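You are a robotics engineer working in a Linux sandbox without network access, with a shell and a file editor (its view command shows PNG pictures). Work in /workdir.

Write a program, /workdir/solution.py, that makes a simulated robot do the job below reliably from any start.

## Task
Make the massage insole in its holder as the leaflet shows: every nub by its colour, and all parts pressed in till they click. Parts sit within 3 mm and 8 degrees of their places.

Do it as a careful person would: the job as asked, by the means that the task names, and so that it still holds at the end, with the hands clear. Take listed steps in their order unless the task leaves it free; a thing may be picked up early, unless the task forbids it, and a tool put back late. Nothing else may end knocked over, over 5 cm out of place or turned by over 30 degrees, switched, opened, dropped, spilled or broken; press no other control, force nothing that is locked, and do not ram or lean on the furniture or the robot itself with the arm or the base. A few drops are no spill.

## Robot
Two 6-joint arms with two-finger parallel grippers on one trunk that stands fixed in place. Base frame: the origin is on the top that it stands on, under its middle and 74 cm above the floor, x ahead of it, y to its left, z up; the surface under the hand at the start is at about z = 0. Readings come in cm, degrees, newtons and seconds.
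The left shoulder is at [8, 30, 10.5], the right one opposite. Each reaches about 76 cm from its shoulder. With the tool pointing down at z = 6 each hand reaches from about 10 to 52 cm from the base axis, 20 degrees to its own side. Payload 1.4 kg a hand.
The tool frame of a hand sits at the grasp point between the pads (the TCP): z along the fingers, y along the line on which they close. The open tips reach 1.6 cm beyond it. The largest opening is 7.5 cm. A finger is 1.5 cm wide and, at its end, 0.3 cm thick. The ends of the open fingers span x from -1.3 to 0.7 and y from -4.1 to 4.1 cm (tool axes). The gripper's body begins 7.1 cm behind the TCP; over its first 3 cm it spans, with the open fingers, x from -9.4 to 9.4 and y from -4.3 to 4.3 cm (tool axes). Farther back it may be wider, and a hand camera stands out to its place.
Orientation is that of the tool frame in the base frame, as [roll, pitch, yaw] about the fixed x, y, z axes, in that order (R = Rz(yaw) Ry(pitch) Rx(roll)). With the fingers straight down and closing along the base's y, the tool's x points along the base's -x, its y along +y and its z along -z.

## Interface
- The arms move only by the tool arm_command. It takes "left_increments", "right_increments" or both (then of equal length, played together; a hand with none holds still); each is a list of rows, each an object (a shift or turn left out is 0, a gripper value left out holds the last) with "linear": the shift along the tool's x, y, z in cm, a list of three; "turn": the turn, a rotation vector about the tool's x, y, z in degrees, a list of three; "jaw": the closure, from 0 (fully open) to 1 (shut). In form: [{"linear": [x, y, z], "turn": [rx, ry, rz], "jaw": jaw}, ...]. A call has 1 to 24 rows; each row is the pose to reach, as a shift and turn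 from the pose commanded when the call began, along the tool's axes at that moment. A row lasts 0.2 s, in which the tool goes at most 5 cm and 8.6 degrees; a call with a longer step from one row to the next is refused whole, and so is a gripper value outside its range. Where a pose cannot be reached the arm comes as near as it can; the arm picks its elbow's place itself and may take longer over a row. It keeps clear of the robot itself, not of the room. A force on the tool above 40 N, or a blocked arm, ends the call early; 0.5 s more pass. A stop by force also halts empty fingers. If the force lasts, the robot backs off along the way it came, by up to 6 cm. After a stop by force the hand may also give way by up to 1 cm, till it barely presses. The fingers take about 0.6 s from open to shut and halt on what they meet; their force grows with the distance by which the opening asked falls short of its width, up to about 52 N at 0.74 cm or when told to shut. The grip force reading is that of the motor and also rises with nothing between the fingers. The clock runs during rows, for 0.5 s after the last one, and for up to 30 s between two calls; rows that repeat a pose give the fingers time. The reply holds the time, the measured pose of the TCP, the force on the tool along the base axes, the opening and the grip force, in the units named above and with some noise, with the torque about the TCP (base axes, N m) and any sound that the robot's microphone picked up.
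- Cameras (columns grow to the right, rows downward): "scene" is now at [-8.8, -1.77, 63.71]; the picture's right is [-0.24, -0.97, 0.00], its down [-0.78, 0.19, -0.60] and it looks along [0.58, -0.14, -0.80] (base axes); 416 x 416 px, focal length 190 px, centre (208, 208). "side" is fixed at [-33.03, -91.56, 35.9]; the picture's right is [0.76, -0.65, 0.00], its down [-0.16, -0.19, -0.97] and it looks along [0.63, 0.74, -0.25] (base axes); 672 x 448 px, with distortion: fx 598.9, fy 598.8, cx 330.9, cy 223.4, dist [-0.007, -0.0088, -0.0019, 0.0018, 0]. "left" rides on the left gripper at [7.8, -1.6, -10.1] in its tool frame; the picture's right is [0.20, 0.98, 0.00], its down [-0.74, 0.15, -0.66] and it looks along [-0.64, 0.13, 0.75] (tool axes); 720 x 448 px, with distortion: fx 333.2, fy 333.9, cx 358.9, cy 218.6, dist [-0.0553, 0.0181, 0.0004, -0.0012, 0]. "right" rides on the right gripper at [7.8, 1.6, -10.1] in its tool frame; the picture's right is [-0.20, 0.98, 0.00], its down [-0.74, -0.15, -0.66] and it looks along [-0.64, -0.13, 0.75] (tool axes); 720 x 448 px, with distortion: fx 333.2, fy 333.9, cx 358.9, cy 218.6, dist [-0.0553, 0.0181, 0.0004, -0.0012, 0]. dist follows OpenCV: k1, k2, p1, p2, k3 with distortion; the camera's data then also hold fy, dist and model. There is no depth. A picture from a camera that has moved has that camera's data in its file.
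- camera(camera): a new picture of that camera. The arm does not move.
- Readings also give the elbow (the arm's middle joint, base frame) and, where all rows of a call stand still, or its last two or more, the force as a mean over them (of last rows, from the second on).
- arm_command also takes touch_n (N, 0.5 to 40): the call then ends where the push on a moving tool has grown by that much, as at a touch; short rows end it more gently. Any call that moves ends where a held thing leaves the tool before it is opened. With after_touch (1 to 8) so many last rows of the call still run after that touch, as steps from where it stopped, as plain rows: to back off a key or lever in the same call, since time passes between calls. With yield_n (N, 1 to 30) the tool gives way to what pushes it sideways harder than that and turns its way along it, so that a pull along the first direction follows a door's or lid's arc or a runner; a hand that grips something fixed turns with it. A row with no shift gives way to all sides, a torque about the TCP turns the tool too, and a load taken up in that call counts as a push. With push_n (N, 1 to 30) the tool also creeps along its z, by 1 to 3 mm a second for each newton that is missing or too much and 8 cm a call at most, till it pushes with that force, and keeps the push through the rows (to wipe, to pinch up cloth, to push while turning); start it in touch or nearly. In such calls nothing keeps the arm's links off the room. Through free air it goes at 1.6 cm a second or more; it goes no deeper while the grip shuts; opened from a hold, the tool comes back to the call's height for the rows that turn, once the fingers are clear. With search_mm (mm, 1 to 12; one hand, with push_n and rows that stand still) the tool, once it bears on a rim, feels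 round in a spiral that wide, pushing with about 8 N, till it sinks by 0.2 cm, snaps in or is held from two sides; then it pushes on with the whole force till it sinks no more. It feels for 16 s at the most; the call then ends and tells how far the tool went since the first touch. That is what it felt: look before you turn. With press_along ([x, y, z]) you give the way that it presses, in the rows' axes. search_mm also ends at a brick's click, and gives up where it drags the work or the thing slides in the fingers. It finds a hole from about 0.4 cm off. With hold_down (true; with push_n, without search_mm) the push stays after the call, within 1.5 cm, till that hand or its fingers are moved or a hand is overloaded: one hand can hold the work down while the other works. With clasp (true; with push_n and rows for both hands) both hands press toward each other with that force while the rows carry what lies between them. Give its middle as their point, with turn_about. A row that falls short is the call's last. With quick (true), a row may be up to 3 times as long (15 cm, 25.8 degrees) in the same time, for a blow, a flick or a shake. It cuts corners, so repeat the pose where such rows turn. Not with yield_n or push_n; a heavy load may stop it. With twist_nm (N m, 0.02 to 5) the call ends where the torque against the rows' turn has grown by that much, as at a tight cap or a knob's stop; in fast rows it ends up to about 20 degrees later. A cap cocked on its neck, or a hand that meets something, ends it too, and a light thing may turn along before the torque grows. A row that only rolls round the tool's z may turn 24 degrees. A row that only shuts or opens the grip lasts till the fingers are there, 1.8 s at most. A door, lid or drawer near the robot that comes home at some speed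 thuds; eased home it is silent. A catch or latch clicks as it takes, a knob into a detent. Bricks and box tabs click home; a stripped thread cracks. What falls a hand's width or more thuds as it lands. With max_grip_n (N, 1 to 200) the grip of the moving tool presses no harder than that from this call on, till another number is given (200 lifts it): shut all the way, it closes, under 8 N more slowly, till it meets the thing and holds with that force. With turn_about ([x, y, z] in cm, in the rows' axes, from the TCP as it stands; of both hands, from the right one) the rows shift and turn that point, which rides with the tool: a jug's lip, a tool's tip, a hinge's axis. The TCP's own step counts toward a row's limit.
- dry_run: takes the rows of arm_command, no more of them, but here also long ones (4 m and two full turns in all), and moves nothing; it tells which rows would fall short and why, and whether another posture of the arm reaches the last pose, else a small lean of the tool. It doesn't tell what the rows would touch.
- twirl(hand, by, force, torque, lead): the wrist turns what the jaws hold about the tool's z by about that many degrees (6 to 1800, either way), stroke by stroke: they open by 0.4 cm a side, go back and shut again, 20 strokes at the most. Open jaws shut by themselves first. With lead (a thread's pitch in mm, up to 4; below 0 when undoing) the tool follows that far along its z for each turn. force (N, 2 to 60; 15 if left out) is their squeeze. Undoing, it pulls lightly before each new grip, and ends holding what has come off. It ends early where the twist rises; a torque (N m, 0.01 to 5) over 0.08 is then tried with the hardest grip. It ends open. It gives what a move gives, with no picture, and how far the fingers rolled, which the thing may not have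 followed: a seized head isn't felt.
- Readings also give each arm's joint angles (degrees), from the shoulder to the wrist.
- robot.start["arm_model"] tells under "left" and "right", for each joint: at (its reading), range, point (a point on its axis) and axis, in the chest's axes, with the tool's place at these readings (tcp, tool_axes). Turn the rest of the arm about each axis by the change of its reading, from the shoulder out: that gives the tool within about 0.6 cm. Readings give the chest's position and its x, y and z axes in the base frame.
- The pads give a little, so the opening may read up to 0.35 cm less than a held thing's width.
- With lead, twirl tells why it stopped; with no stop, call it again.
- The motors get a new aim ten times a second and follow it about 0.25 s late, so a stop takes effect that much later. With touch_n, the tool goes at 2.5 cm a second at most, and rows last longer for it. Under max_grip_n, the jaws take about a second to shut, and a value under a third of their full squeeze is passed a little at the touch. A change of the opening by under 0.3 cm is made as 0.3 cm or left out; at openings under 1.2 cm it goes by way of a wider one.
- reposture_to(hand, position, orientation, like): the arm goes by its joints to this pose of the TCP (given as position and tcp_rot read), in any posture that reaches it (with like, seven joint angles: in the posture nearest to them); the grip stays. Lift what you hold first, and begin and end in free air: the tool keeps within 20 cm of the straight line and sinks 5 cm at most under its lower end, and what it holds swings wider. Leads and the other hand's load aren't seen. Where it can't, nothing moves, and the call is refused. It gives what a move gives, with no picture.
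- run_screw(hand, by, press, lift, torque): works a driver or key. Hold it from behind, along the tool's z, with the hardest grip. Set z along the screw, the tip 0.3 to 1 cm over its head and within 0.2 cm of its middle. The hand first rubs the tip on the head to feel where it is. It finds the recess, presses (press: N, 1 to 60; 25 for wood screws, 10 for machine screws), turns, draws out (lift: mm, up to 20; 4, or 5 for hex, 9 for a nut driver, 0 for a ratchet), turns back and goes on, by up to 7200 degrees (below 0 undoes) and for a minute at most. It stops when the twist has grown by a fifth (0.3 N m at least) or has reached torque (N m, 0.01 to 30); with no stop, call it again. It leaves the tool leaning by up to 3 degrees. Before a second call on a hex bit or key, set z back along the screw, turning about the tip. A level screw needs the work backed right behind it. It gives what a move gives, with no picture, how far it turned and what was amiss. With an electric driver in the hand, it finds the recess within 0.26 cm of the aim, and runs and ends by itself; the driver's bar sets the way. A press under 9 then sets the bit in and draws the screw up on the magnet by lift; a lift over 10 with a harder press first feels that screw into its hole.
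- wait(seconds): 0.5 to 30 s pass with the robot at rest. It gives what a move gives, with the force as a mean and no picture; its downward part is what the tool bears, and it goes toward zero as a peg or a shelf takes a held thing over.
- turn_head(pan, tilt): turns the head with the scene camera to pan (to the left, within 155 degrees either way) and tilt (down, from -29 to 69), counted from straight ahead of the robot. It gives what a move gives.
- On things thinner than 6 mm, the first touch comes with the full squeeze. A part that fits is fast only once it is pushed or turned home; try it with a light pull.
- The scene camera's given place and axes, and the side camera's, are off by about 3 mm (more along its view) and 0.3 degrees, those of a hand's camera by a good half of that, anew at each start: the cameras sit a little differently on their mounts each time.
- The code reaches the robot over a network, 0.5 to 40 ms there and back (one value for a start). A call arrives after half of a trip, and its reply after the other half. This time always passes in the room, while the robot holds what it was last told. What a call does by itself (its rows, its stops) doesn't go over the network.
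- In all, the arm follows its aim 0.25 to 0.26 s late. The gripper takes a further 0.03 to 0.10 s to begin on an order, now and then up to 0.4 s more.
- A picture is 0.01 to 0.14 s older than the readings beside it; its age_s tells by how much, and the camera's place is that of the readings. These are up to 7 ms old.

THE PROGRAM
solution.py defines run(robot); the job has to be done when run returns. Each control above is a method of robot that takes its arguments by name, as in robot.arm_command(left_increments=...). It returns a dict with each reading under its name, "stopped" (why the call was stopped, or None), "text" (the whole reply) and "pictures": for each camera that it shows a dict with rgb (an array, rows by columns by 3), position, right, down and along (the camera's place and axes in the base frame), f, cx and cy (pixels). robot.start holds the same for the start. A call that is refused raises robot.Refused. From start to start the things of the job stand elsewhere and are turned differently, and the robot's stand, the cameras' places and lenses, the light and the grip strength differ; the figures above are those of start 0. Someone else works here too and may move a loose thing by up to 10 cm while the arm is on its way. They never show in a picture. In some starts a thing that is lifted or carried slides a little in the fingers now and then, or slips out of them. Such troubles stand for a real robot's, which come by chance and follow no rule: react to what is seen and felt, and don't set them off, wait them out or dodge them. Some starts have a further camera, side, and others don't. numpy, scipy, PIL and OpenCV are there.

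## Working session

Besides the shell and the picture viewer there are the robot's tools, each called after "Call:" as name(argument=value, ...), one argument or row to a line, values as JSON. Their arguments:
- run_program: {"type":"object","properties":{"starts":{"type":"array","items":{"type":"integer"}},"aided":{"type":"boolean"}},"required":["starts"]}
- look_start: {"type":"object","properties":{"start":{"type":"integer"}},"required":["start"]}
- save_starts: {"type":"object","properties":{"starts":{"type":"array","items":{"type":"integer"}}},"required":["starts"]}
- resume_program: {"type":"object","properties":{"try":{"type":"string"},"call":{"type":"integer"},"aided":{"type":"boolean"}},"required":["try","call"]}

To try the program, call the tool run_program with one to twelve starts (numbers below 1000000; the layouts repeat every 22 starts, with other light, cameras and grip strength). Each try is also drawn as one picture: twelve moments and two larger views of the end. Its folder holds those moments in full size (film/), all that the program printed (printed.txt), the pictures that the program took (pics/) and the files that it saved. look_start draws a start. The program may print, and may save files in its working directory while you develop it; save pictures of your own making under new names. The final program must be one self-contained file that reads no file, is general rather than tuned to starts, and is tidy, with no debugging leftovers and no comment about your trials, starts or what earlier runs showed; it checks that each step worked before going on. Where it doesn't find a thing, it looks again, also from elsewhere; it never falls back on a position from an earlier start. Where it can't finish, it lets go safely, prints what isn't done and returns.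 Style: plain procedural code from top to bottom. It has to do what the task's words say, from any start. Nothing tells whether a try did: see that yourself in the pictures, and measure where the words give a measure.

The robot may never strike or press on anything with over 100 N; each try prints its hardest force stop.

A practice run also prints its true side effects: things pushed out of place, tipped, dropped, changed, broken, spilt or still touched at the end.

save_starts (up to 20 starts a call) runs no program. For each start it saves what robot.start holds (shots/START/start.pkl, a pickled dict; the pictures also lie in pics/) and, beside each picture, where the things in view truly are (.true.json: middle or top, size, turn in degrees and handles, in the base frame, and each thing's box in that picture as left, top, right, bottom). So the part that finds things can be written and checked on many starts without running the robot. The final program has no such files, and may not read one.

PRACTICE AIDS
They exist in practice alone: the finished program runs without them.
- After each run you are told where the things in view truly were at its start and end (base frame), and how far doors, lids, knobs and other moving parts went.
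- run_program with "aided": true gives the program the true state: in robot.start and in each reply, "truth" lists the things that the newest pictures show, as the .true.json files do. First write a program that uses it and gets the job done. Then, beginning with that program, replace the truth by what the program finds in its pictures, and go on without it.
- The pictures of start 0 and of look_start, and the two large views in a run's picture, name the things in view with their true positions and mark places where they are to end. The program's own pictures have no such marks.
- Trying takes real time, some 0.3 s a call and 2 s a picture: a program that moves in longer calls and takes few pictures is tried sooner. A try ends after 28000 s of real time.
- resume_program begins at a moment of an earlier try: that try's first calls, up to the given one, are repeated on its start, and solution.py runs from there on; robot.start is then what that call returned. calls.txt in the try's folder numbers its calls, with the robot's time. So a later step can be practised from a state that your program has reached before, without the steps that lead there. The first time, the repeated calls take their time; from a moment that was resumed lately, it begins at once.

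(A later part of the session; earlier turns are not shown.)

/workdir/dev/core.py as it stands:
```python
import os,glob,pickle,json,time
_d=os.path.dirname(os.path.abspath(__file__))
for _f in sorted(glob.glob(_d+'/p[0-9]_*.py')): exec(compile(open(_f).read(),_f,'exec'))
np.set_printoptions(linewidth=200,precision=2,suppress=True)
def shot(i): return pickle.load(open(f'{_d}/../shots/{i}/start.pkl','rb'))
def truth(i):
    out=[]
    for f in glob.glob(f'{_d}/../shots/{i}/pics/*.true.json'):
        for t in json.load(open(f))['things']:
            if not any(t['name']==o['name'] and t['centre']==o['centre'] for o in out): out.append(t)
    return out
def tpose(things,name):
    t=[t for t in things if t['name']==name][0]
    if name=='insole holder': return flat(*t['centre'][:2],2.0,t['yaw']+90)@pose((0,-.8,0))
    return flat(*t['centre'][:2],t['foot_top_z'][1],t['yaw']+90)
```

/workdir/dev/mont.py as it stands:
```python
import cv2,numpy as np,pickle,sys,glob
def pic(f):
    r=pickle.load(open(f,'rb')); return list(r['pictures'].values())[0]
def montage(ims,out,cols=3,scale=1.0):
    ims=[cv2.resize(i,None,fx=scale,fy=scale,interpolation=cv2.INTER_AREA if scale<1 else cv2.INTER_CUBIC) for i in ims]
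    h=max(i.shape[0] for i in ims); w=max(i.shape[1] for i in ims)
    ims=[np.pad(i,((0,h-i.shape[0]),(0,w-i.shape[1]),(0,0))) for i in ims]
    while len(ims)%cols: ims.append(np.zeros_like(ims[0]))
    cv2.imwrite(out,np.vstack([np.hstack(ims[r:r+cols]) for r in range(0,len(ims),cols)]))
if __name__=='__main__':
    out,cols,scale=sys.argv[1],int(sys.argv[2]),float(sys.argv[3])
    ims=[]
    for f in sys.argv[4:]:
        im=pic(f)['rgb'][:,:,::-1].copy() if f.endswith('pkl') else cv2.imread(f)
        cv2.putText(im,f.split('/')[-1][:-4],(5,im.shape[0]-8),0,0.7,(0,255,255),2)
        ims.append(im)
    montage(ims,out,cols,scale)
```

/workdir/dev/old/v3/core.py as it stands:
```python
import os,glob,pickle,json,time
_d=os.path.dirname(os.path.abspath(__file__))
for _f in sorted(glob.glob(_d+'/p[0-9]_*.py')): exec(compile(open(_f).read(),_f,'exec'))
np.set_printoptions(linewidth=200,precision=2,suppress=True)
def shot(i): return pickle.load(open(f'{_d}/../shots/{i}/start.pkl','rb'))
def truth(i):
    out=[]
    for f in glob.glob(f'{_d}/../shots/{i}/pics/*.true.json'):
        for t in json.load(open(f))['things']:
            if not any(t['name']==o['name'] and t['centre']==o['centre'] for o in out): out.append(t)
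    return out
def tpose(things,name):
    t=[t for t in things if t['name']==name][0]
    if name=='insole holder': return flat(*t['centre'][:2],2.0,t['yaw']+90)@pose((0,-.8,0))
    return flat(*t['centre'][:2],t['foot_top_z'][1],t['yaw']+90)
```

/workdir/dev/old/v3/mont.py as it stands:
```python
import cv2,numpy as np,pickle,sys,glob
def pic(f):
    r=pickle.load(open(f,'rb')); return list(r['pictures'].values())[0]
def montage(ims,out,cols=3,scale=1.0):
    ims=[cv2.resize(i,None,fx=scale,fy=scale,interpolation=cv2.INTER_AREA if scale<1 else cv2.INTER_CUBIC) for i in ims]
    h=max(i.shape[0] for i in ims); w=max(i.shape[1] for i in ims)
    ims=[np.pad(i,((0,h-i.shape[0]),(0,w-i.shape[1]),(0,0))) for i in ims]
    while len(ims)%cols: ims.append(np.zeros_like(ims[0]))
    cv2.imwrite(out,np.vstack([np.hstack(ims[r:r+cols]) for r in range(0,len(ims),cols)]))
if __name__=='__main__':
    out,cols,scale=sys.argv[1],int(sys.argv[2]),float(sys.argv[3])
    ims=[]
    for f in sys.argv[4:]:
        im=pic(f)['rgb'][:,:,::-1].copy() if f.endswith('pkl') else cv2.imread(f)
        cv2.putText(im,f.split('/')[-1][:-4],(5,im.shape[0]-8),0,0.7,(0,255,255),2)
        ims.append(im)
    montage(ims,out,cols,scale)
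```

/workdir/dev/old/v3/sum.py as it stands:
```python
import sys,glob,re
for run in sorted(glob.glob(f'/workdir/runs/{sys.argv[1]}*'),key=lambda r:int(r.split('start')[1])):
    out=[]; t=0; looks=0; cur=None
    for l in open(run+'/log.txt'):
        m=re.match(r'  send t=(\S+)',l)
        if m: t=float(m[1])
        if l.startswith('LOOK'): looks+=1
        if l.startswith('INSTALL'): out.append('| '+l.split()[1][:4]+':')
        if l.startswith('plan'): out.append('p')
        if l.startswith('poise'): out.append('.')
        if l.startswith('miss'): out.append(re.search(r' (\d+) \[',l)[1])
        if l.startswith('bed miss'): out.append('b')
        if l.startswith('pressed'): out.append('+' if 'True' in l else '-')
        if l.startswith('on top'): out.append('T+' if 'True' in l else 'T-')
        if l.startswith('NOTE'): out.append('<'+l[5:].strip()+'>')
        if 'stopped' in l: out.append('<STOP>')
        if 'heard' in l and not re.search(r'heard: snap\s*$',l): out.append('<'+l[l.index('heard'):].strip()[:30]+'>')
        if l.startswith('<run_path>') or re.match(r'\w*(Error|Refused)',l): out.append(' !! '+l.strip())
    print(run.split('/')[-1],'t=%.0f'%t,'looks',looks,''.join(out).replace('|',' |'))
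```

Call:
run_program(
  starts=[0,3],
)

```text
start 0: the program ran to its end; ended at 446 s after 289 calls; force stops 0; side effects: none; picture: runs/021_start0/film.png
truly, at the start (base frame, cm): insole holder middle [31.5, -19.1, 1.5], turned -87.0 degrees; moulded footbed middle [30.6, 7.5, 2.1], turned -93.0 degrees; heel cushion middle [24.3, 20.7, 1.9], turned -93.0 degrees; arch support middle [36.3, 20.0, 2.1], turned -93.0 degrees; black massage nub middle [26.2, -33.5, 2.1], turned -89.0 degrees; yellow massage nub middle [38.2, -33.4, 2.1], turned -89.0 degrees; blue massage nub middle [20.2, -33.6, 2.1], turned -89.0 degrees; black massage nub middle [32.3, -39.4, 2.1], turned -89.0 degrees; yellow massage nub middle [26.3, -39.5, 2.1], turned -89.0 degrees; yellow massage nub middle [20.3, -39.6, 2.1], turned -89.0 degrees; blue massage nub middle [32.3, -45.4, 2.1], turned -89.0 degrees; blue massage nub middle [26.3, -45.5, 2.1], turned -89.0 degrees; black massage nub middle [20.3, -45.6, 2.1], turned -89.0 degrees; black massage nub middle [32.2, -33.4, 2.1], turned -89.0 degrees; footbed board middle [30.9, 13.3, 0.9], turned -93.0 degrees; work t-shirt middle [30.2, 48.2, 4.8], its own corners (two of the hem, then the upper outer ends) [[31.1, 38.8, 0.8], [28.3, 49.2, 0.6], [43.1, 40.1, 1.6], [24.3, 41.3, 0.5]], the middle of its top edge [33.5, 59.2, 0.8], 12% lying open
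truly, at the end (base frame, cm): insole holder middle [31.5, -19.1, 1.5], turned -87.0 degrees; moulded footbed middle [31.5, -20.0, 2.4], turned -87.0 degrees; heel cushion middle [24.3, 20.7, 1.9], turned -93.0 degrees; arch support middle [36.3, 20.0, 2.1], turned -93.0 degrees; black massage nub middle [26.2, -33.5, 2.1], turned -89.0 degrees; yellow massage nub middle [38.2, -33.4, 2.1], turned -89.0 degrees; blue massage nub middle [20.2, -33.6, 2.1], turned -89.0 degrees; black massage nub middle [32.3, -39.5, 2.1], turned -89.0 degrees; yellow massage nub middle [26.3, -39.5, 2.1], turned -89.0 degrees; yellow massage nub middle [20.3, -39.6, 2.1], turned -89.0 degrees; blue massage nub middle [32.3, -45.4, 2.1], turned -89.0 degrees; blue massage nub middle [26.3, -45.5, 2.1], turned -89.0 degrees; black massage nub middle [28.6, -14.8, 2.6], turned 95.0 degrees; black massage nub middle [32.2, -33.5, 2.1], turned -89.0 degrees; footbed board middle [30.9, 13.3, 0.9], turned -93.0 degrees; work t-shirt middle [30.2, 48.2, 4.8], its own corners (two of the hem, then the upper outer ends) [[31.1, 38.8, 0.8], [28.3, 49.2, 0.6], [43.1, 40.1, 1.6], [24.3, 41.3, 0.5]], the middle of its top edge [33.5, 59.2, 0.8], 12% lying open
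Stopped: the black nub does not click in. Not done: black nub, heel cushion, arch support, black nub, black nub, black nub, blue nub, blue nub, blue nub, yellow nub, yellow nub, yellow nub

start 3: the program ran to its end; ended at 593 s after 362 calls; force stops 0; side effects: none; picture: runs/021_start3/film.png
truly, at the start (base frame, cm): insole holder middle [30.6, 5.7, 1.5], turned -91.0 degrees; moulded footbed middle [31.9, 25.9, 2.1], turned -92.0 degrees; heel cushion middle [25.3, 38.9, 1.9], turned -92.0 degrees; arch support middle [37.3, 38.5, 2.1], turned -92.0 degrees; black massage nub middle [27.7, -13.5, 2.1], turned -91.0 degrees; yellow massage nub middle [39.7, -13.7, 2.1], turned -91.0 degrees; blue massage nub middle [21.7, -13.4, 2.1], turned -91.0 degrees; black massage nub middle [33.5, -19.6, 2.1], turned -91.0 degrees; yellow massage nub middle [27.5, -19.5, 2.1], turned -91.0 degrees; yellow massage nub middle [21.5, -19.4, 2.1], turned -91.0 degrees; blue massage nub middle [33.4, -25.6, 2.1], turned -91.0 degrees; blue massage nub middle [27.4, -25.5, 2.1], turned -91.0 degrees; black massage nub middle [21.4, -25.4, 2.1], turned -91.0 degrees; black massage nub middle [33.7, -13.6, 2.1], turned -91.0 degrees; footbed board middle [32.1, 31.7, 0.9], turned -92.0 degrees; nub board middle [30.5, -21.1, 0.9], turned -91.0 degrees
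truly, at the end (base frame, cm): insole holder middle [30.6, 5.7, 1.5], turned -91.0 degrees; moulded footbed middle [30.7, 4.9, 2.4], turned -91.0 degrees; heel cushion middle [20.9, 6.0, 2.9], turned -96.0 degrees; arch support middle [28.3, 5.0, 3.1], turned -90.0 degrees; black massage nub middle [27.7, -13.5, 2.1], turned -91.0 degrees; yellow massage nub middle [39.7, -13.7, 2.1], turned -91.0 degrees; blue massage nub middle [21.7, -13.4, 2.1], turned -91.0 degrees; black massage nub middle [24.5, 0.6, 2.6], turned 75.0 degrees; yellow massage nub middle [27.5, -19.5, 2.1], turned -91.0 degrees; yellow massage nub middle [21.5, -19.4, 2.1], turned -91.0 degrees; blue massage nub middle [33.4, -25.6, 2.1], turned -91.0 degrees; blue massage nub middle [27.4, -25.5, 2.1], turned -91.0 degrees; black massage nub middle [24.4, 5.7, 3.1], turned -17.0 degrees; black massage nub middle [33.7, -13.6, 2.1], turned -91.0 degrees; footbed board middle [32.0, 31.7, 0.9], turned -92.0 degrees; nub board middle [30.5, -21.1, 0.9], turned -91.0 degrees
Stopped: the black nub does not click in. Not done: black nub, black nub, black nub, blue nub, blue nub, blue nub, yellow nub, yellow nub, yellow nub
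```

```bash
cd /workdir/dev; python3 sum.py 021; grep -E "^(plan|scan|held|NOTE|INSTALL|miss|pressed|on top|bed lies)" ../runs/021_start0/log.txt | cut -c1-230 | head -50
```

```text
021_start0 t=446 looks 91 pp<slid False [-0.11 -0.03  0.26 -0.57  2.38  0.46]>b[0.18 0.21 0.37] | blac:pp<staged hover><lost at [ 24.61 -18.95   6.8 ]>SSsSSssSSu000SSsSSu<lost at [ 28.12 -13.96   2.71]>SSu000SSsSSu<lost at [ 28.29 -14.19   2.74]>SS<stopped the black nub does not click in><STOP>
021_start3 t=593 looks 123 pp<lost in hand><slid True [ 0.07 -0.08  0.55 -1.16  7.79  2.41]>bb.b..b[0.32 0.31 0.18] | blac:pp<staged hover><lost at [26.13  5.52  6.8 ]>SST+ | heel:pp<staged transit><lost at [28.78 17.96  8.01]>SSp<slid True [-0.31  0.07  0.35 -0.52 -8.19 -2.83]>0<slid True [ 0.18 -0.05 -0.27  0.15  3.91  2.14]>0....<slid False [ 0.17  0.04 -0.2  -0.02  4.12  0.69]>1<slid True [-0.22 -0.02  0.31 -0.08 -5.19 -1.79]>0SSp0....1+ | arch:pp<staged hover><lost at [28.16  5.66  6.93]>SST+ | blac:p<staged hover><lost at [34.32  4.61  7.03]>SSsSSu<lost at [26.59  0.35  2.68]>SSu<lost at [26.67  0.34  2.69]>SSu<lost at [26.73  0.33  2.64]>SSu<lost at [26.78  0.38  2.59]>SSu<lost at [26.76  0.36  2.59]>SSu<lost at [26.77  0.4   2.61]>SSu<lost at [26.77  0.41  2.59]>SS<stopped the black nub does not click in><STOP>
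plan footbed upright right score 13.3 tilt 0 joints [57.   42.53 66.81 70.66 90.   70.4 ] [ 21.43   4.03 120.72  55.25  90.    28.83]
plan footbed upright right score 13.2 tilt 0 joints [57.65 42.58 66.74 70.69 90.   71.32] [ 22.29   1.98 122.89  55.13  90.    31.78]
held [-4.29  0.42  1.07] wanted [-4.51  0.34  1.02]
NOTE slid False [-0.11 -0.03  0.26 -0.57  2.38  0.46]
bed lies [0.18 0.21 0.37]
INSTALL black nub
plan black nub upright right score 14.0 tilt 0 joints [-48.73  -0.85 126.24  54.61  90.     8.27] [ 30.33   0.68 122.29  57.03  90.    -3.21]
plan black nub upright right score 14.1 tilt 0 joints [-47.81   0.52 124.88  54.6   90.    -5.02] [ 30.33   0.68 122.29  57.03  90.    -3.21]
held [0.05 0.02 1.82] wanted [0.1  0.   1.82]
NOTE staged hover
NOTE lost at [ 24.61 -18.95   6.8 ]
scan black nub [0.27 0.37 0.15 0.18 0.52 0.59 0.04 0.06 0.34 0.4 ] [ 25.77 -18.03   3.6 ] slant 90 heading -155
scan black nub [0.49 0.51 0.11 0.05 0.17 0.26 0.5  0.47 0.46 0.45] [ 25.95 -18.47   3.46] slant 88 heading -155
plan black nub shifting right score 2.0 tilt - joints [ 29.19   3.67 119.19  57.14  90.     4.29] [  45.65   -0.79  125.87   54.92   90.   -109.95]
held [0.54 0.09 1.16] wanted [ 0.65 -0.    1.17]
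scan black nub [0.26 0.35 0.2  0.25 0.34 0.44 0.11 0.14 0.05 0.04] [ 27.89 -14.02   2.72] slant 91 heading -27
scan black nub [0.33 0.38 0.32 0.04 0.   0.   0.   0.   0.   0.01] [ 27.66 -13.98   2.54] slant 91 heading -26
plan black nub shifting right score 4.0 tilt - joints [ 28.63   8.05 116.53  55.41  90.    54.87] [ 32.08  11.14 112.74  56.13  90.    29.69]
plan black nub shifting right score -0.1 tilt - joints [ 39.47  12.18 111.57  56.26  90.   -24.89] [ 43.99   8.99 115.31  55.71  90.   -48.39]
held [-0.11 -0.24  1.42] wanted [ 0.1  -0.25  1.14]
scan black nub [0.25 0.32 0.19 0.3  0.41 0.48 0.09 0.15 0.41 0.49] [ 27.78 -14.16   2.8 ] slant 93 heading 1
scan black nub [0.38 0.52 0.38 0.09 0.   0.   0.   0.   0.   0.  ] [ 27.54 -14.11   2.64] slant 93 heading 2
plan black nub upending right score 0.0 tilt - joints [ 53.84 -21.51 150.73  16.5  125.92  40.72] [ 49.11  32.97 100.18  83.08 106.16 -20.79]
held [-0.62 -0.23  2.24] wanted [-0.14 -0.    1.74]
miss black nub 0 [-0.47 -0.81 -1.5  -5.02  3.89  0.06] in tool [-0.04  0.31  1.74] held [-0.68 -0.04  2.27]
miss black nub 0 [-0.42 -0.63 -1.34 -4.66  4.01  0.  ] in tool [-0.11  0.31  1.51] held [-0.68 -0.04  2.27]
miss black nub 0 [-0.47 -0.67 -1.46 -4.91  4.26  0.01] in tool [-0.13  0.35  1.63] held [-0.69 -0.04  2.27]
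scan black nub [0.26 0.39 0.44 0.66 0.16 0.26 0.46 0.67 0.06 0.06] [ 24.22 -19.93   3.42] slant 90 heading 59
scan black nub [0.46 0.65 0.49 0.27 0.42 0.59 0.09 0.25 0.   0.  ] [ 23.99 -19.99   3.46] slant 93 heading 57
plan black nub shifting right score 4.3 tilt - joints [ 33.92  -2.5  125.45  57.05  90.   -22.73] [ 31.3   11.21 112.65  56.14  90.    28.47]
held [-0.57 -0.02  1.2 ] wanted [-0.45 -0.    1.12]
scan black nub [0.24 0.37 0.17 0.16 0.41 0.5  0.11 0.15 0.41 0.5 ] [ 27.77 -13.99   2.86] slant 94 heading 3
scan black nub [0.37 0.52 0.39 0.52 0.   0.   0.   0.   0.   0.  ] [ 27.57 -14.     2.68] slant 93 heading 4
plan black nub upending right score 0.0 tilt - joints [ 53.14 -22.58 151.58  14.92 124.12  37.59] [ 51.11  30.93 103.05  80.86 108.58 -24.59]
NOTE lost at [ 28.12 -13.96   2.71]
scan black nub [0.21 0.27 0.15 0.13 0.42 0.51 0.11 0.17 0.   0.  ] [ 27.73 -14.02   2.93] slant 94 heading 3
scan black nub [0.38 0.51 0.39 0.03 0.   0.   0.   0.   0.   0.  ] [ 27.58 -14.04   2.68] slant 94 heading 4
plan black nub upending right score 0.0 tilt - joints [ 53.1  -22.58 151.56  15.02 124.2   37.73] [ 12.26  32.91 100.64  82.8   72.81  21.89]
held [-0.52 -0.05  2.04] wanted [-0.14  0.    1.73]
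miss black nub 0 [-1.14 -0.47 -1.69 -2.67  7.23 -0.23] in tool [-0.1  -0.86  1.9 ] held [-0.65 -0.01  2.06]
miss black nub 0 [-0.78 -0.17 -1.54 -1.56  6.35 -0.22] in tool [-0.27 -0.44  1.66] held [-0.62 -0.03  2.05]
miss black nub 0 [-0.85 -0.13 -1.52 -1.26  6.55 -0.01] in tool [-0.18 -0.41  1.69] held [-0.6  -0.02  2.02]
scan black nub [0.46 0.62 0.25 0.36 0.19 0.21 0.43 0.6  0.03 0.01] [ 23.86 -18.52   3.64] slant 90 heading -21
scan black nub [0.47 0.59 0.13 0.33 0.11 0.11 0.16 0.56 0.   0.12] [ 23.53 -18.6    3.55] slant 95 heading -16
plan black nub shifting right score 4.1 tilt - joints [ 24.87  -3.88 126.51  57.37  90.    41.36] [ 31.4   11.01 112.89  56.1   90.    28.28]
held [-0.4  -0.03  1.1 ] wanted [-0.45  0.    1.1 ]
scan black nub [0.17 0.15 0.24 0.35 0.41 0.49 0.12 0.16 0.41 0.48] [ 27.88 -14.2    2.96] slant 95 heading 4
scan black nub [0.36 0.49 0.37 0.49 0.   0.   0.   0.   0.   0.  ] [ 27.74 -14.24   2.7 ] slant 94 heading 5
plan black nub upending right score 0.0 tilt - joints [ 51.98 -23.42 152.19  14.06 122.9   35.62] [ 51.43  31.48 103.1   81.24 109.18 -24.47]
NOTE lost at [ 28.29 -14.19   2.74]
```

```bash
cd /workdir/dev; awk '/upending/{n++} n==1||n==2' ../runs/021_start0/log.txt | cut -c1-250 | head -24;  echo; awk '/upending/{n++} n==2' ../runs/021_start0/log.txt | cut -c1-250 | head -14
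```

```text
plan black nub upending right score 0.0 tilt - joints [ 53.84 -21.51 150.73  16.5  125.92  40.72] [ 49.11  32.97 100.18  83.08 106.16 -20.79]
  send t=191.2 right 14 None  at [ 26.63 -14.24   8.  ] slack [ 0.49 -0.17  0.6  -0.83  0.8   0.4 ] F [0.9, 1.8, 1.4] gap 7.48 0.1  
  send t=192.5 right 1 0.65  at [ 26.61 -14.12   5.96] slack [-0.11  0.28  0.62 -0.73  0.04 -0.25] F [-0.3, -1.9, -0.2] gap 3.88 0.4  
LOOK 36 right
  fit 36 black n 37 share 0.62 at [ 27.45 -13.74   3.04] yaw 42.4 slant 93.3 moved [-0.64  0.36  0.37 -0.   -0.04  0.37] sd [0.08 0.01 0.02 0.5  0.49 0.83]
  send t=193.9 right 4 None  at [ 26.26 -13.71   4.29] slack [ 0.31  0.46  0.76 -0.12  0.01  0.15] F [1.0, 0.3, 2.5] gap 2.58 0.0  
  send t=194.7 right 1 None  at [ 26.03 -13.97   5.61] slack [ 0.5   0.01 -0.86  0.35 -0.33 -0.06] F [-0.1, 0.1, -2.2] gap 2.58 0.2  
  send t=196.0 right 4 None  at [ 26.11 -13.62   4.07] slack [0.28 0.35 0.56 0.46 0.39 0.44] F [1.1, -0.5, 2.4] gap 2.58 0.1  
LOOK 37 right
  fit 37 black n 43 share 0.72 at [ 28.21 -13.77   3.05] yaw 42.9 slant 93.2 moved [ 0.77 -0.02  0.01 -0.    0.06 -0.06] sd [0.12 0.01 0.02 0.5  0.49 0.78]
  send t=197.5 right 4 1.0 {'max_grip_n': 35} at [ 26.12 -13.62   4.07] slack [0.09 0.06 0.2  0.14 0.11 0.19] F [0.1, -1.8, 0.8] gap 1.12 32.4  
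held [-0.62 -0.23  2.24] wanted [-0.14 -0.    1.74]
  send t=199.0 right 4 None  at [ 26.09 -13.74   7.53] slack [ 0.24 -0.41 -0.62  0.21  0.21  0.32] F [2.2, -0.2, -0.4] gap 1.12 32.6  
  send t=203.6 right 20 None  at [ 24.98 -17.45   7.32] slack [ 0.31  0.77 -0.72  0.43  0.51 -0.32] F [-2.0, -3.0, -0.5] gap 1.12 32.7  
LOOK 38 right
  fit 38 black n 18 share 0.90 at [-0.68 -0.04  2.27] yaw 3.0 slant 135.5 moved [-0.07 -0.04  0.02 -0.03  0.16 -0.2 ] sd [0.05 0.02 0.07 0.4  0.39 0.98]
  fit 38 black n 20 share 0.91 at [-0.64 -0.07  2.25] yaw 4.0 slant 138.4 moved [-0.02 -0.07  0.   -0.    3.07  0.99] sd [0.15 0.04 0.2  0.99 2.13 2.72]
  fit 38 bright n 264 share 1.00 at [ 30.97 -19.26   2.9 ] yaw 2.6 slant 0.4 moved [ 0.15 -0.06  0.16  0.15 -0.4   0.18] sd [0.   0.   0.01 0.12 0.05 0.02]
  learn right [-0.06  0.94 -0.43  1.2  -1.97 -0.92] left over z 0.05 slant 0.19
miss black nub 0 [-0.47 -0.81 -1.5  -5.02  3.89  0.06] in tool [-0.04  0.31  1.74] held [-0.68 -0.04  2.27]
  send t=204.6 right 1 None  at [ 24.99 -17.63   7.17] slack [-0.15 -0.82  0.34 -0.37  0.49  0.09] F [1.6, 2.4, -1.8] gap 1.12 32.9  
LOOK 39 right
  fit 39 black n 19 share 0.95 at [-0.68 -0.04  2.27] yaw 3.0 slant 135.5 moved [-0.07 -0.04  0.02 -0.03  0.16 -0.2 ] sd [0.05 0.02 0.07 0.4  0.39 0.97]
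  fit 39 black n 20 share 0.95 at [-0.64 -0.06  2.25] yaw 4.2 slant 138.0 moved [-0.03 -0.06  0.    0.08  2.65  1.28] sd [0.15 0.04 0.21 0.98 2.2  2.98]

plan black nub upending right score 0.0 tilt - joints [ 53.14 -22.58 151.58  14.92 124.12  37.59] [ 51.11  30.93 103.05  80.86 108.58 -24.59]
  send t=284.7 right 13 None  at [ 26.69 -14.11   7.86] slack [ 0.53 -0.57  0.58 -0.59  0.93  0.51] F [1.6, -0.4, 0.3] gap 7.5 0.1  
  send t=286.0 right 1 0.65  at [ 26.64 -14.1    5.68] slack [ 0.22  0.11  0.05  0.05  0.47 -0.08] F [-1.3, -1.9, -1.3] gap 3.93 0.0  
LOOK 57 right
  fit 57 black n 35 share 0.58 at [ 27.66 -13.76   3.06] yaw -18.1 slant 93.0 moved [-0.46  0.2   0.35  0.02 -0.04 -0.04] sd [0.09 0.01 0.02 0.5  0.49 0.83]
NOTE lost at [ 28.12 -13.96   2.71]
  send t=287.1 right 2 None  at [ 26.59 -14.18  10.98] slack [ 0.23 -0.23 -0.79  0.47  0.51  0.34] F [1.1, -1.6, -3.3] gap 2.74 0.1  
  send t=291.0 right 17 0.0  at [ 26.97 -16.4   16.37] slack [ 0.32  0.45 -0.58  0.37 -0.18 -0.26] F [-2.6, -1.8, -1.2] gap 7.5 0.1  
LOOK 58 right
  send t=294.9 right 16 0.0  at [ 25.66 -13.35  16.15] slack [-0.24 -0.66  0.38 -0.09  0.13  0.4 ] F [1.4, 1.0, 2.9] gap 7.5 0.0  
LOOK 59 right
  send t=297.3 right 9 0.0  at [ 25.6  -15.27  16.16] slack [ 0.55 -0.73  0.32  0.29 -0.21 -0.44] F [1.2, -0.1, 0.4] gap 7.5 0.0  
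LOOK 60 right
  fit 60 bright n 207 share 1.00 at [ 31.2  -19.28   2.81] yaw 2.6 slant 0.4 moved [ 0.18  0.06  0.02 -0.03 -0.06 -0.16] sd [0.01 0.   0.02 0.22 0.12 0.03]
```

```bash
cd /workdir/dev; python3 show.py 021_start0 3 2 240,40,480,230 36 37 38 36n 37n 38n 57 57n 35n; cp ../tmp/a.png ../tmp/b.png;  python3 show.py 021_start0 2 1 - 36 37 38 57
```

```text
(no output)
```

View /workdir/tmp/b.png

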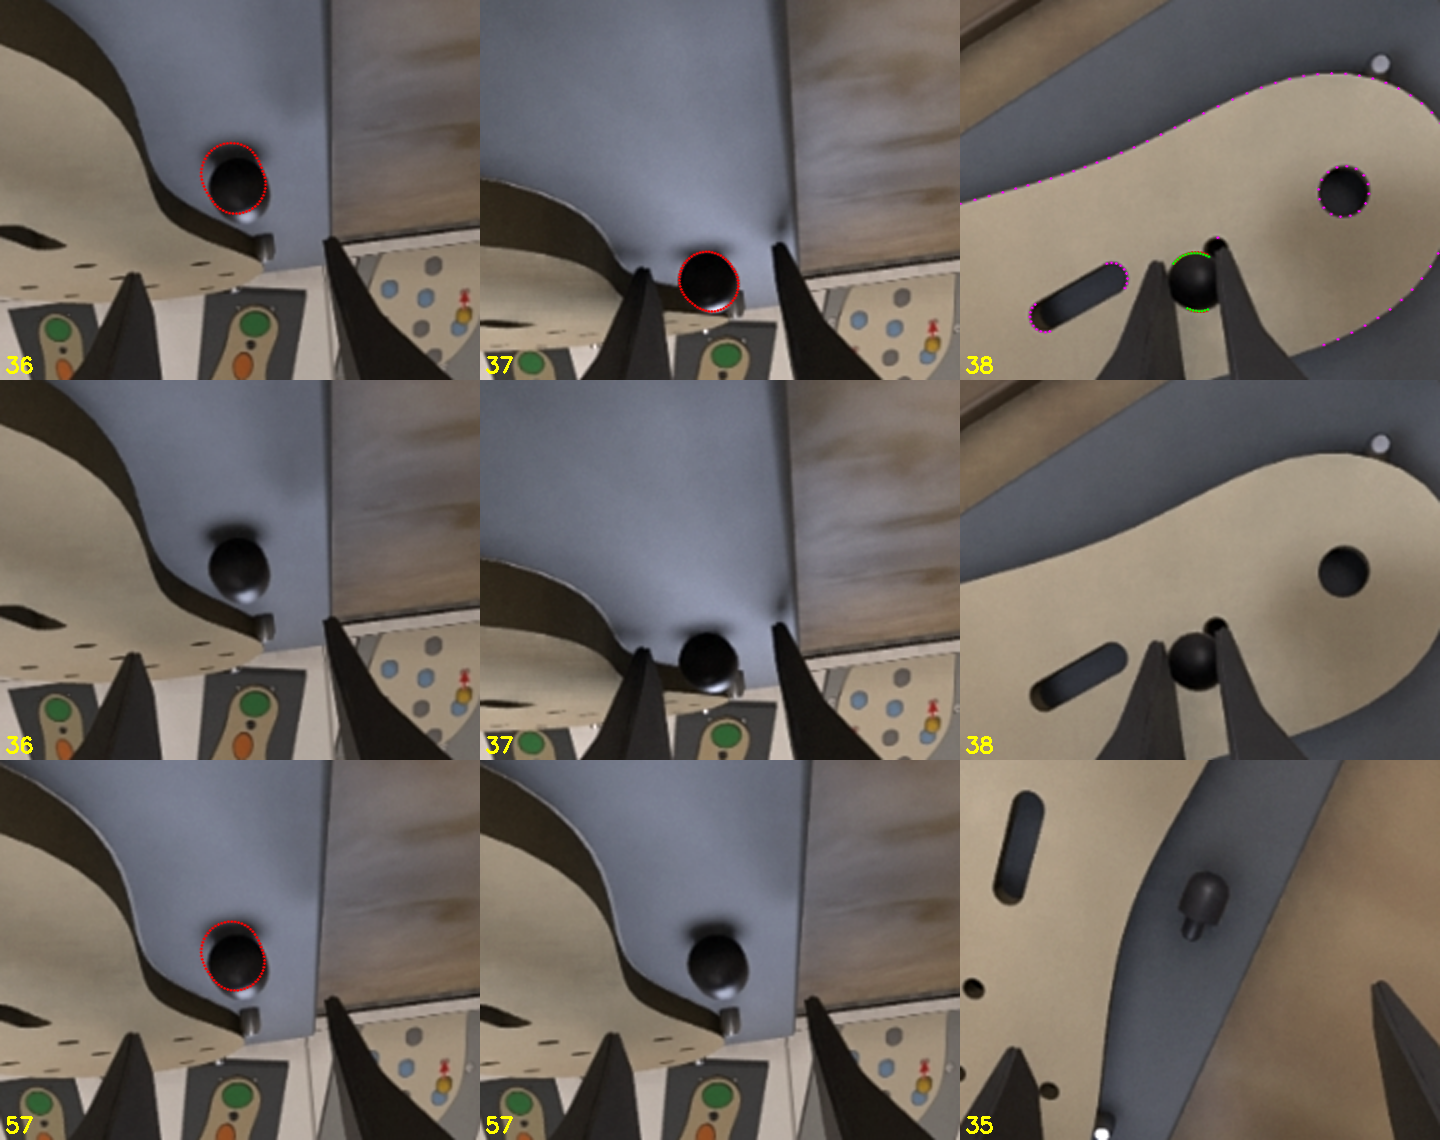

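View /workdir/tmp/a.png

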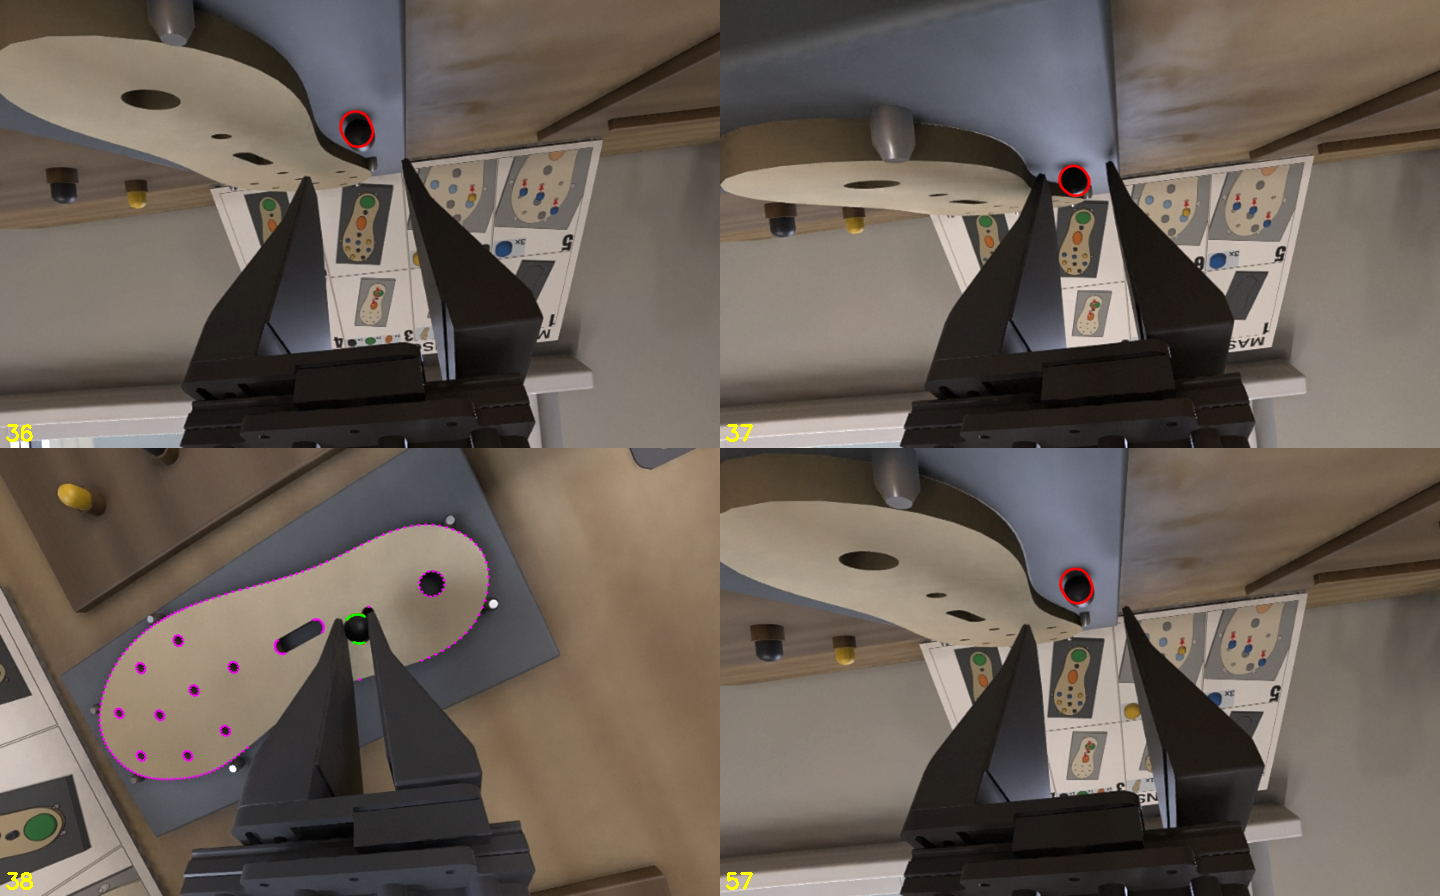

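```bash
cd /workdir/dev; awk '/INSTALL heel/{n++} /INSTALL arch/{n++} n==1' ../runs/021_start3/log.txt | grep -vE "^  (send|learn)|bright" | cut -c1-220 | sed -n 8,45p; echo; awk '/INSTALL/{exit} 1' ../runs/021_start3/log.txt | cut -c1-220 | sed -n '/^held/,$p' | grep -v learn | head -16; grep -h -m1 "bed miss" ../runs/01[78]*/log.txt | wc -l; for f in ../runs/01[78]*/log.txt; do grep -E "fit [0-9]+ bright .* at \[ *-?[0-5]\.[0-9]+ +-?[0-2]\." $f | head -1 | sed 's/.*moved//; s/sd.*//' | awk '{printf "%s ", $(NF-1)=="" ? $0 : $0}' ; done | tr -s ' ' | fold -w 200
```

```text
LOOK 24 left
  fit 24 green n 59 share 0.98 at [25.   39.41  1.85] yaw 0.3 slant 0.7 moved [ 0.06 -0.04 -0.07 -0.12 -0.31 -0.1 ] sd [0.02 0.01 0.02 0.41 0.38 0.92]
held [0.11 0.05 1.83] wanted [0.1  0.   1.82]
NOTE staged transit
NOTE lost at [28.78 17.96  8.01]
LOOK 25 left
LOOK 26 left
LOOK 27 left
scan heel cushion [0.48 0.48 0.   0.   0.  ] [29.84 23.17  2.03] slant 4 heading 58
LOOK 28 left
LOOK 29 left
LOOK 30 left
scan heel cushion [0.5 0.  0.  0.  0. ] [29.61 23.39  2.23] slant 3 heading 129
plan heel cushion upright left score 13.8 tilt 0 joints [ 19.79   6.74 118.51  54.76  90.   -23.43] [ 56.09  14.39 106.6   59.01  90.    12.87]
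LOOK 31 left
  fit 31 green n 52 share 0.87 at [29.64 23.42  1.72] yaw 1.7 slant 0.7 moved [ 0.05  0.01  0.04 -0.1  -0.65 -0.08] sd [0.02 0.01 0.03 0.44 0.45 0.94]
LOOK 32 left
  fit 32 green n 54 share 0.90 at [29.64 23.35  1.66] yaw 1.4 slant 1.6 moved [-0.   -0.08 -0.06 -0.33 -0.85 -0.32] sd [0.02 0.01 0.03 0.42 0.42 0.93]
held [-0.01 -0.05  1.79] wanted [0.1  0.   1.82]
LOOK 33 left
  fit 33 green n 26 share 0.62 at [-0.02  0.04  1.71] yaw 134.9 slant 178.7 moved [-0.01  0.04 -0.08 -0.08 -0.16 -0.03] sd [0.03 0.02 0.04 0.39 0.38 1.  ]
  fit 33 green n 37 share 0.88 at [-0.32  0.07  2.14] yaw 131.7 slant 170.7 moved [-0.31  0.07  0.35 -0.52 -8.19 -2.83] sd [0.05 0.01 0.08 0.92 1.82 3.01]
NOTE slid True [-0.31  0.07  0.35 -0.52 -8.19 -2.83]
miss heel cushion 0 [-0.98  0.56 -1.25  8.46  8.9  -3.52] in tool [ 1.17 -0.25  1.18] held [-0.32  0.07  2.14]
LOOK 34 left
  fit 34 green n 28 share 0.67 at [-0.06  0.    1.8 ] yaw 134.8 slant 178.7 moved [-0.05  0.    0.01 -0.03 -0.15 -0.17] sd [0.03 0.01 0.05 0.39 0.38 0.97]
  fit 34 green n 34 share 0.79 at [-0.15  0.02  1.87] yaw 134.1 slant 174.6 moved [-0.13  0.02  0.08 -0.31 -4.29 -0.68] sd [0.05 0.02 0.07 0.92 1.32 2.61]
NOTE slid True [ 0.18 -0.05 -0.27  0.15  3.91  2.14]
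miss heel cushion 0 [-0.27  0.56 -2.01  1.75  0.27  2.24] in tool [0.47 0.27 2.03] held [-0.15  0.02  1.87]
poise short [ 1.04 -0.09  0.29  0.32] height 0.48
poise short [ 1.02  0.25 -0.25 -0.2 ] height 0.48
poise short [ 1.05 -0.01 -0.36 -0.12] height 0.49
poise short [ 1.01  0.37 -0.02 -0.13] height 0.47
LOOK 35 left
  fit 35 green n 35 share 0.81 at [0.02 0.06 1.67] yaw 135.0 slant 178.6 moved [ 0.03  0.06 -0.12 -0.33 -0.17  0.02] sd [0.03 0.01 0.04 0.38 0.37 0.99]
  fit 35 green n 38 share 0.88 at [-0.17  0.06  1.94] yaw 134.0 slant 175.0 moved [-0.16  0.06  0.14 -1.54 -3.54 -0.83] sd [0.04 0.01 0.06 0.79 1.12 2.4 ]
NOTE slid False [ 0.17  0.04 -0.2  -0.02  4.12  0.69]
miss heel cushion 1 [ 0.09 -0.12  0.27 -5.8  -4.64  0.51] in tool [-0.11 -0.03 -0.29] held [0.02 0.06 1.67]

held [-4.57  0.41  0.98] wanted [-4.51  0.34  1.02]
  send t=15.9 left 4 None  at [27.13 26.96  6.88] slack [ 0.   -0.59 -0.8   0.4   0.06 -0.16] F [-1.0, 0.1, -2.7] gap 5.21 13.0  
  send t=17.6 left 6 None  at [25.99 13.28  7.19] slack [ 0.27  0.44 -0.86  0.63  0.07  0.25] F [-2.5, 3.0, -1.9] gap 4.93 16.3  
LOOK 5 left
  fit 5 bright n 45 share 0.28 at [-4.68  0.29  0.96] yaw 171.6 slant 174.3 moved [-0.12 -0.05 -0.03 -1.12  5.81  2.14] sd [0.01 0.01 0.02 0.56 0.12 0.07]
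  fit 5 bright n 45 share 0.28 at [-4.68  0.29  0.96] yaw 171.6 slant 174.3 moved [-0.12 -0.05 -0.03 -1.11  5.81  2.14] sd [0.01 0.01 0.02 0.56 0.12 0.07]
NOTE lost in hand
  fit 5 line n 70 share 1.00 at [30.5   4.97  2.05] yaw 0.3 slant 0.5 moved [-0.19  0.08  0.04  0.04  0.24  0.06] sd [0.03 0.01 0.04 0.58 0.2  0.18]
  send t=19.3 left 4 None  at [25.69  5.47  7.5 ] slack [-0.12  0.51 -0.72  0.08  0.16 -0.28] F [-3.1, 2.8, -0.3] gap 4.93 15.7  
  send t=20.1 left 1 None  at [25.93  5.39  5.81] slack [-0.41  1.05  0.37 -0.25 -0.51 -0.57] F [-0.7, 0.2, 1.2] gap 4.93 16.0  
LOOK 6 left
  fit 6 bright n 38 share 0.29 at [-4.25  0.3   0.44] yaw 170.9 slant 176.4 moved [ 0.31 -0.04 -0.54 -2.8   2.4   1.32] sd [0.01 0.01 0.02 0.9  0.13 0.09]
  fit 6 bright n 169 share 0.88 at [-4.5   0.26  1.53] yaw 171.8 slant 172.3 moved [ 0.07 -0.08  0.55 -1.16  7.79  2.41] sd [0.01 0.   0.01 0.15 0.06 0.03]
NOTE slid True [ 0.07 -0.08  0.55 -1.16  7.79  2.41]
  fit 6 any n 45 share 0.94 at [30.52  5.02  2.22] yaw 0.2 slant 0.4 moved [-0.    0.05  0.2   0.02  0.23 -0.24] sd [0.02 0.01 0.02 0.2  0.12 0.07]
bed miss [ 0.1   0.18 -1.29 -2.12 -6.77  2.18]
24
 [-0. -0.06 0.05 0.1 2.4 1.33] [ 0.07 0.03 -0.13 2.36 -0.33 0.98] [-0.01 0.01 -0.15 1.24 -0.47 1.52] [-0.08 0.06 0.01 1.2 0.01 0.58] [-0.07 0.05 -0.14 -1.16 -0.07 -0.21] [-0.11 -0.14 0.07 -0.03 0.37 2
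.4 ] [-0.08 0.11 -0.19 0.93 -0.64 0.1 ] [-0.18 0.03 -0.04 0.28 1.83 1.15] [-0.11 0.1 -0.07 1.33 -0.59 0.33] [-0.06 0.09 -0.03 -1.2 -0.08 -0.63] [-0.18 -0.07 0.02 1.54 1.5 2.63] [ 0.02 -0.01 -0.12 1.61
 -0.08 1.7 ] [-0.12 0.03 0.06 0.73 1.37 1.21] [-0.07 -0.02 -0.37 -0.16 -0.29 0.54] [-0.12 0.12 -0.04 1.05 -0.69 0.05] [-0.16 -0.2 -0.19 1.82 2.46 3.48] [-0.1 -0.07 0.24 -0.77 3.31 1.7 ] [ 0.06 0.01 0.
04 -0.36 -0.66 0.1 ] [-0.14 -0.01 -0.12 0.95 0.07 1.84] [-0.06 -0. -0.07 1.02 0.24 1.6 ] [-0.09 0.01 -0.2 -1.04 -0.36 -0.17] [-0.05 -0. -0.06 -0.89 -0.17 0.02] [ 0.19 0.05 -0.15 1.26 1.94 0.03] [-0.06
 0.02 0.08 0.57 2.47 1.33] 
```

```bash
cd /workdir/dev; python3 show.py 021_start3 3 2 240,40,480,230 31 32 33 33n 34 35n; cp ../tmp/a.png ../tmp/b.png; awk '/INSTALL/{exit} 1' ../runs/021_start3/log.txt | cut -c1-220 | grep -B8 -A3 '^held' | grep send; grep -B3 -A3 -m1 '^held' ../runs/01[78]_start{2,16,17,30}/log.txt | grep send | cut -c1-230
```

```text
  send t=13.0 left 4 None  at [27.28 26.92  3.5 ] slack [-0.13  0.31  0.71 -0.66  0.25 -0.34] F [0.7, -0.6, 2.3] gap 7.5 0.1  
  send t=14.5 left 4 1.0 {'max_grip_n': 20} at [27.25 26.85  3.48] slack [-0.14  0.13  0.1  -0.12  0.17 -0.21] F [-0.4, -0.2, 0.1] gap 6.04 10.4  
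  send t=15.9 left 4 None  at [27.13 26.96  6.88] slack [ 0.   -0.59 -0.8   0.4   0.06 -0.16] F [-1.0, 0.1, -2.7] gap 5.21 13.0  
  send t=17.6 left 6 None  at [25.99 13.28  7.19] slack [ 0.27  0.44 -0.86  0.63  0.07  0.25] F [-2.5, 3.0, -1.9] gap 4.93 16.3  
../runs/017_start2/log.txt-  send t=15.7 left 4 1.0 {'max_grip_n': 20} at [31.88 24.29  3.24] slack [ 0.09  0.06  0.4  -0.28  0.13 -0.25] F [-1.0, -0.1, 1.8] gap 5.1 14.1  
../runs/017_start2/log.txt-  send t=19.0 left 4 None  at [31.99 24.21  6.72] slack [-0.06 -0.8  -0.27  0.38  0.12 -0.1 ] F [2.5, -0.1, -0.6] gap 4.99 16.6  
../runs/017_start2/log.txt-  send t=21.0 left 5 None  at [32.19 12.48  7.24] slack [ 0.18  0.26 -0.38  0.21 -0.02  0.13] F [-1.8, 2.0, -1.1] gap 4.99 16.4  
../runs/018_start16/log.txt-  send t=15.6 left 4 1.0 {'max_grip_n': 20} at [29.97 27.98  3.4 ] slack [ 0.2   0.33  0.48 -0.53  0.23  0.07] F [-1.7, 0.5, 1.2] gap 5.47 11.9  
../runs/018_start16/log.txt-  send t=17.0 left 4 None  at [29.98 28.    6.76] slack [ 0.2  -1.02 -0.42  0.35  0.18  0.08] F [-2.0, 0.1, -2.2] gap 5.06 14.3  
../runs/018_start16/log.txt-  send t=18.7 left 6 None  at [30.11 14.14  7.44] slack [ 0.22  0.76 -0.99  0.43  0.27  0.29] F [0.1, 1.0, -0.6] gap 4.96 16.1  
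../runs/018_start17/log.txt-  send t=19.1 right 4 1.0 {'max_grip_n': 20} at [25.84  7.51  3.32] slack [-0.19  0.58  0.05  0.22 -0.52 -0.31] F [0.5, 1.2, 1.3] gap 5.54 12.6  
../runs/018_start17/log.txt-  send t=20.5 right 4 None  at [25.84  7.4   6.53] slack [-0.1  -0.95 -0.62  0.33 -0.4  -0.23] F [1.1, 1.3, -2.8] gap 5.08 15.7  
../runs/018_start17/log.txt-  send t=22.6 right 8 None  at [ 26.46 -12.03   7.31] slack [-0.26 -0.85  0.64 -0.66  0.15 -0.38] F [2.4, 2.5, 1.4] gap 4.96 16.8  
../runs/018_start30/log.txt-  send t=14.4 left 4 1.0 {'max_grip_n': 20} at [28.08 27.4   3.5 ] slack [-0.09  0.59  0.31 -0.62 -0.18 -0.24] F [0.5, 0.4, 1.1] gap 5.41 15.6  
../runs/018_start30/log.txt-  send t=15.8 left 4 None  at [27.99 27.52  6.9 ] slack [ 0.21 -0.48 -0.87  0.54 -0.11 -0.04] F [2.5, -1.3, -0.6] gap 4.95 18.6  
../runs/018_start30/log.txt-  send t=17.9 left 5 None  at [29.35 18.28  7.49] slack [ 1.11  0.25 -0.47 -2.19 -3.52 -0.69] F [-1.7, 3.7, 0.8] gap 4.9 16.6  
```

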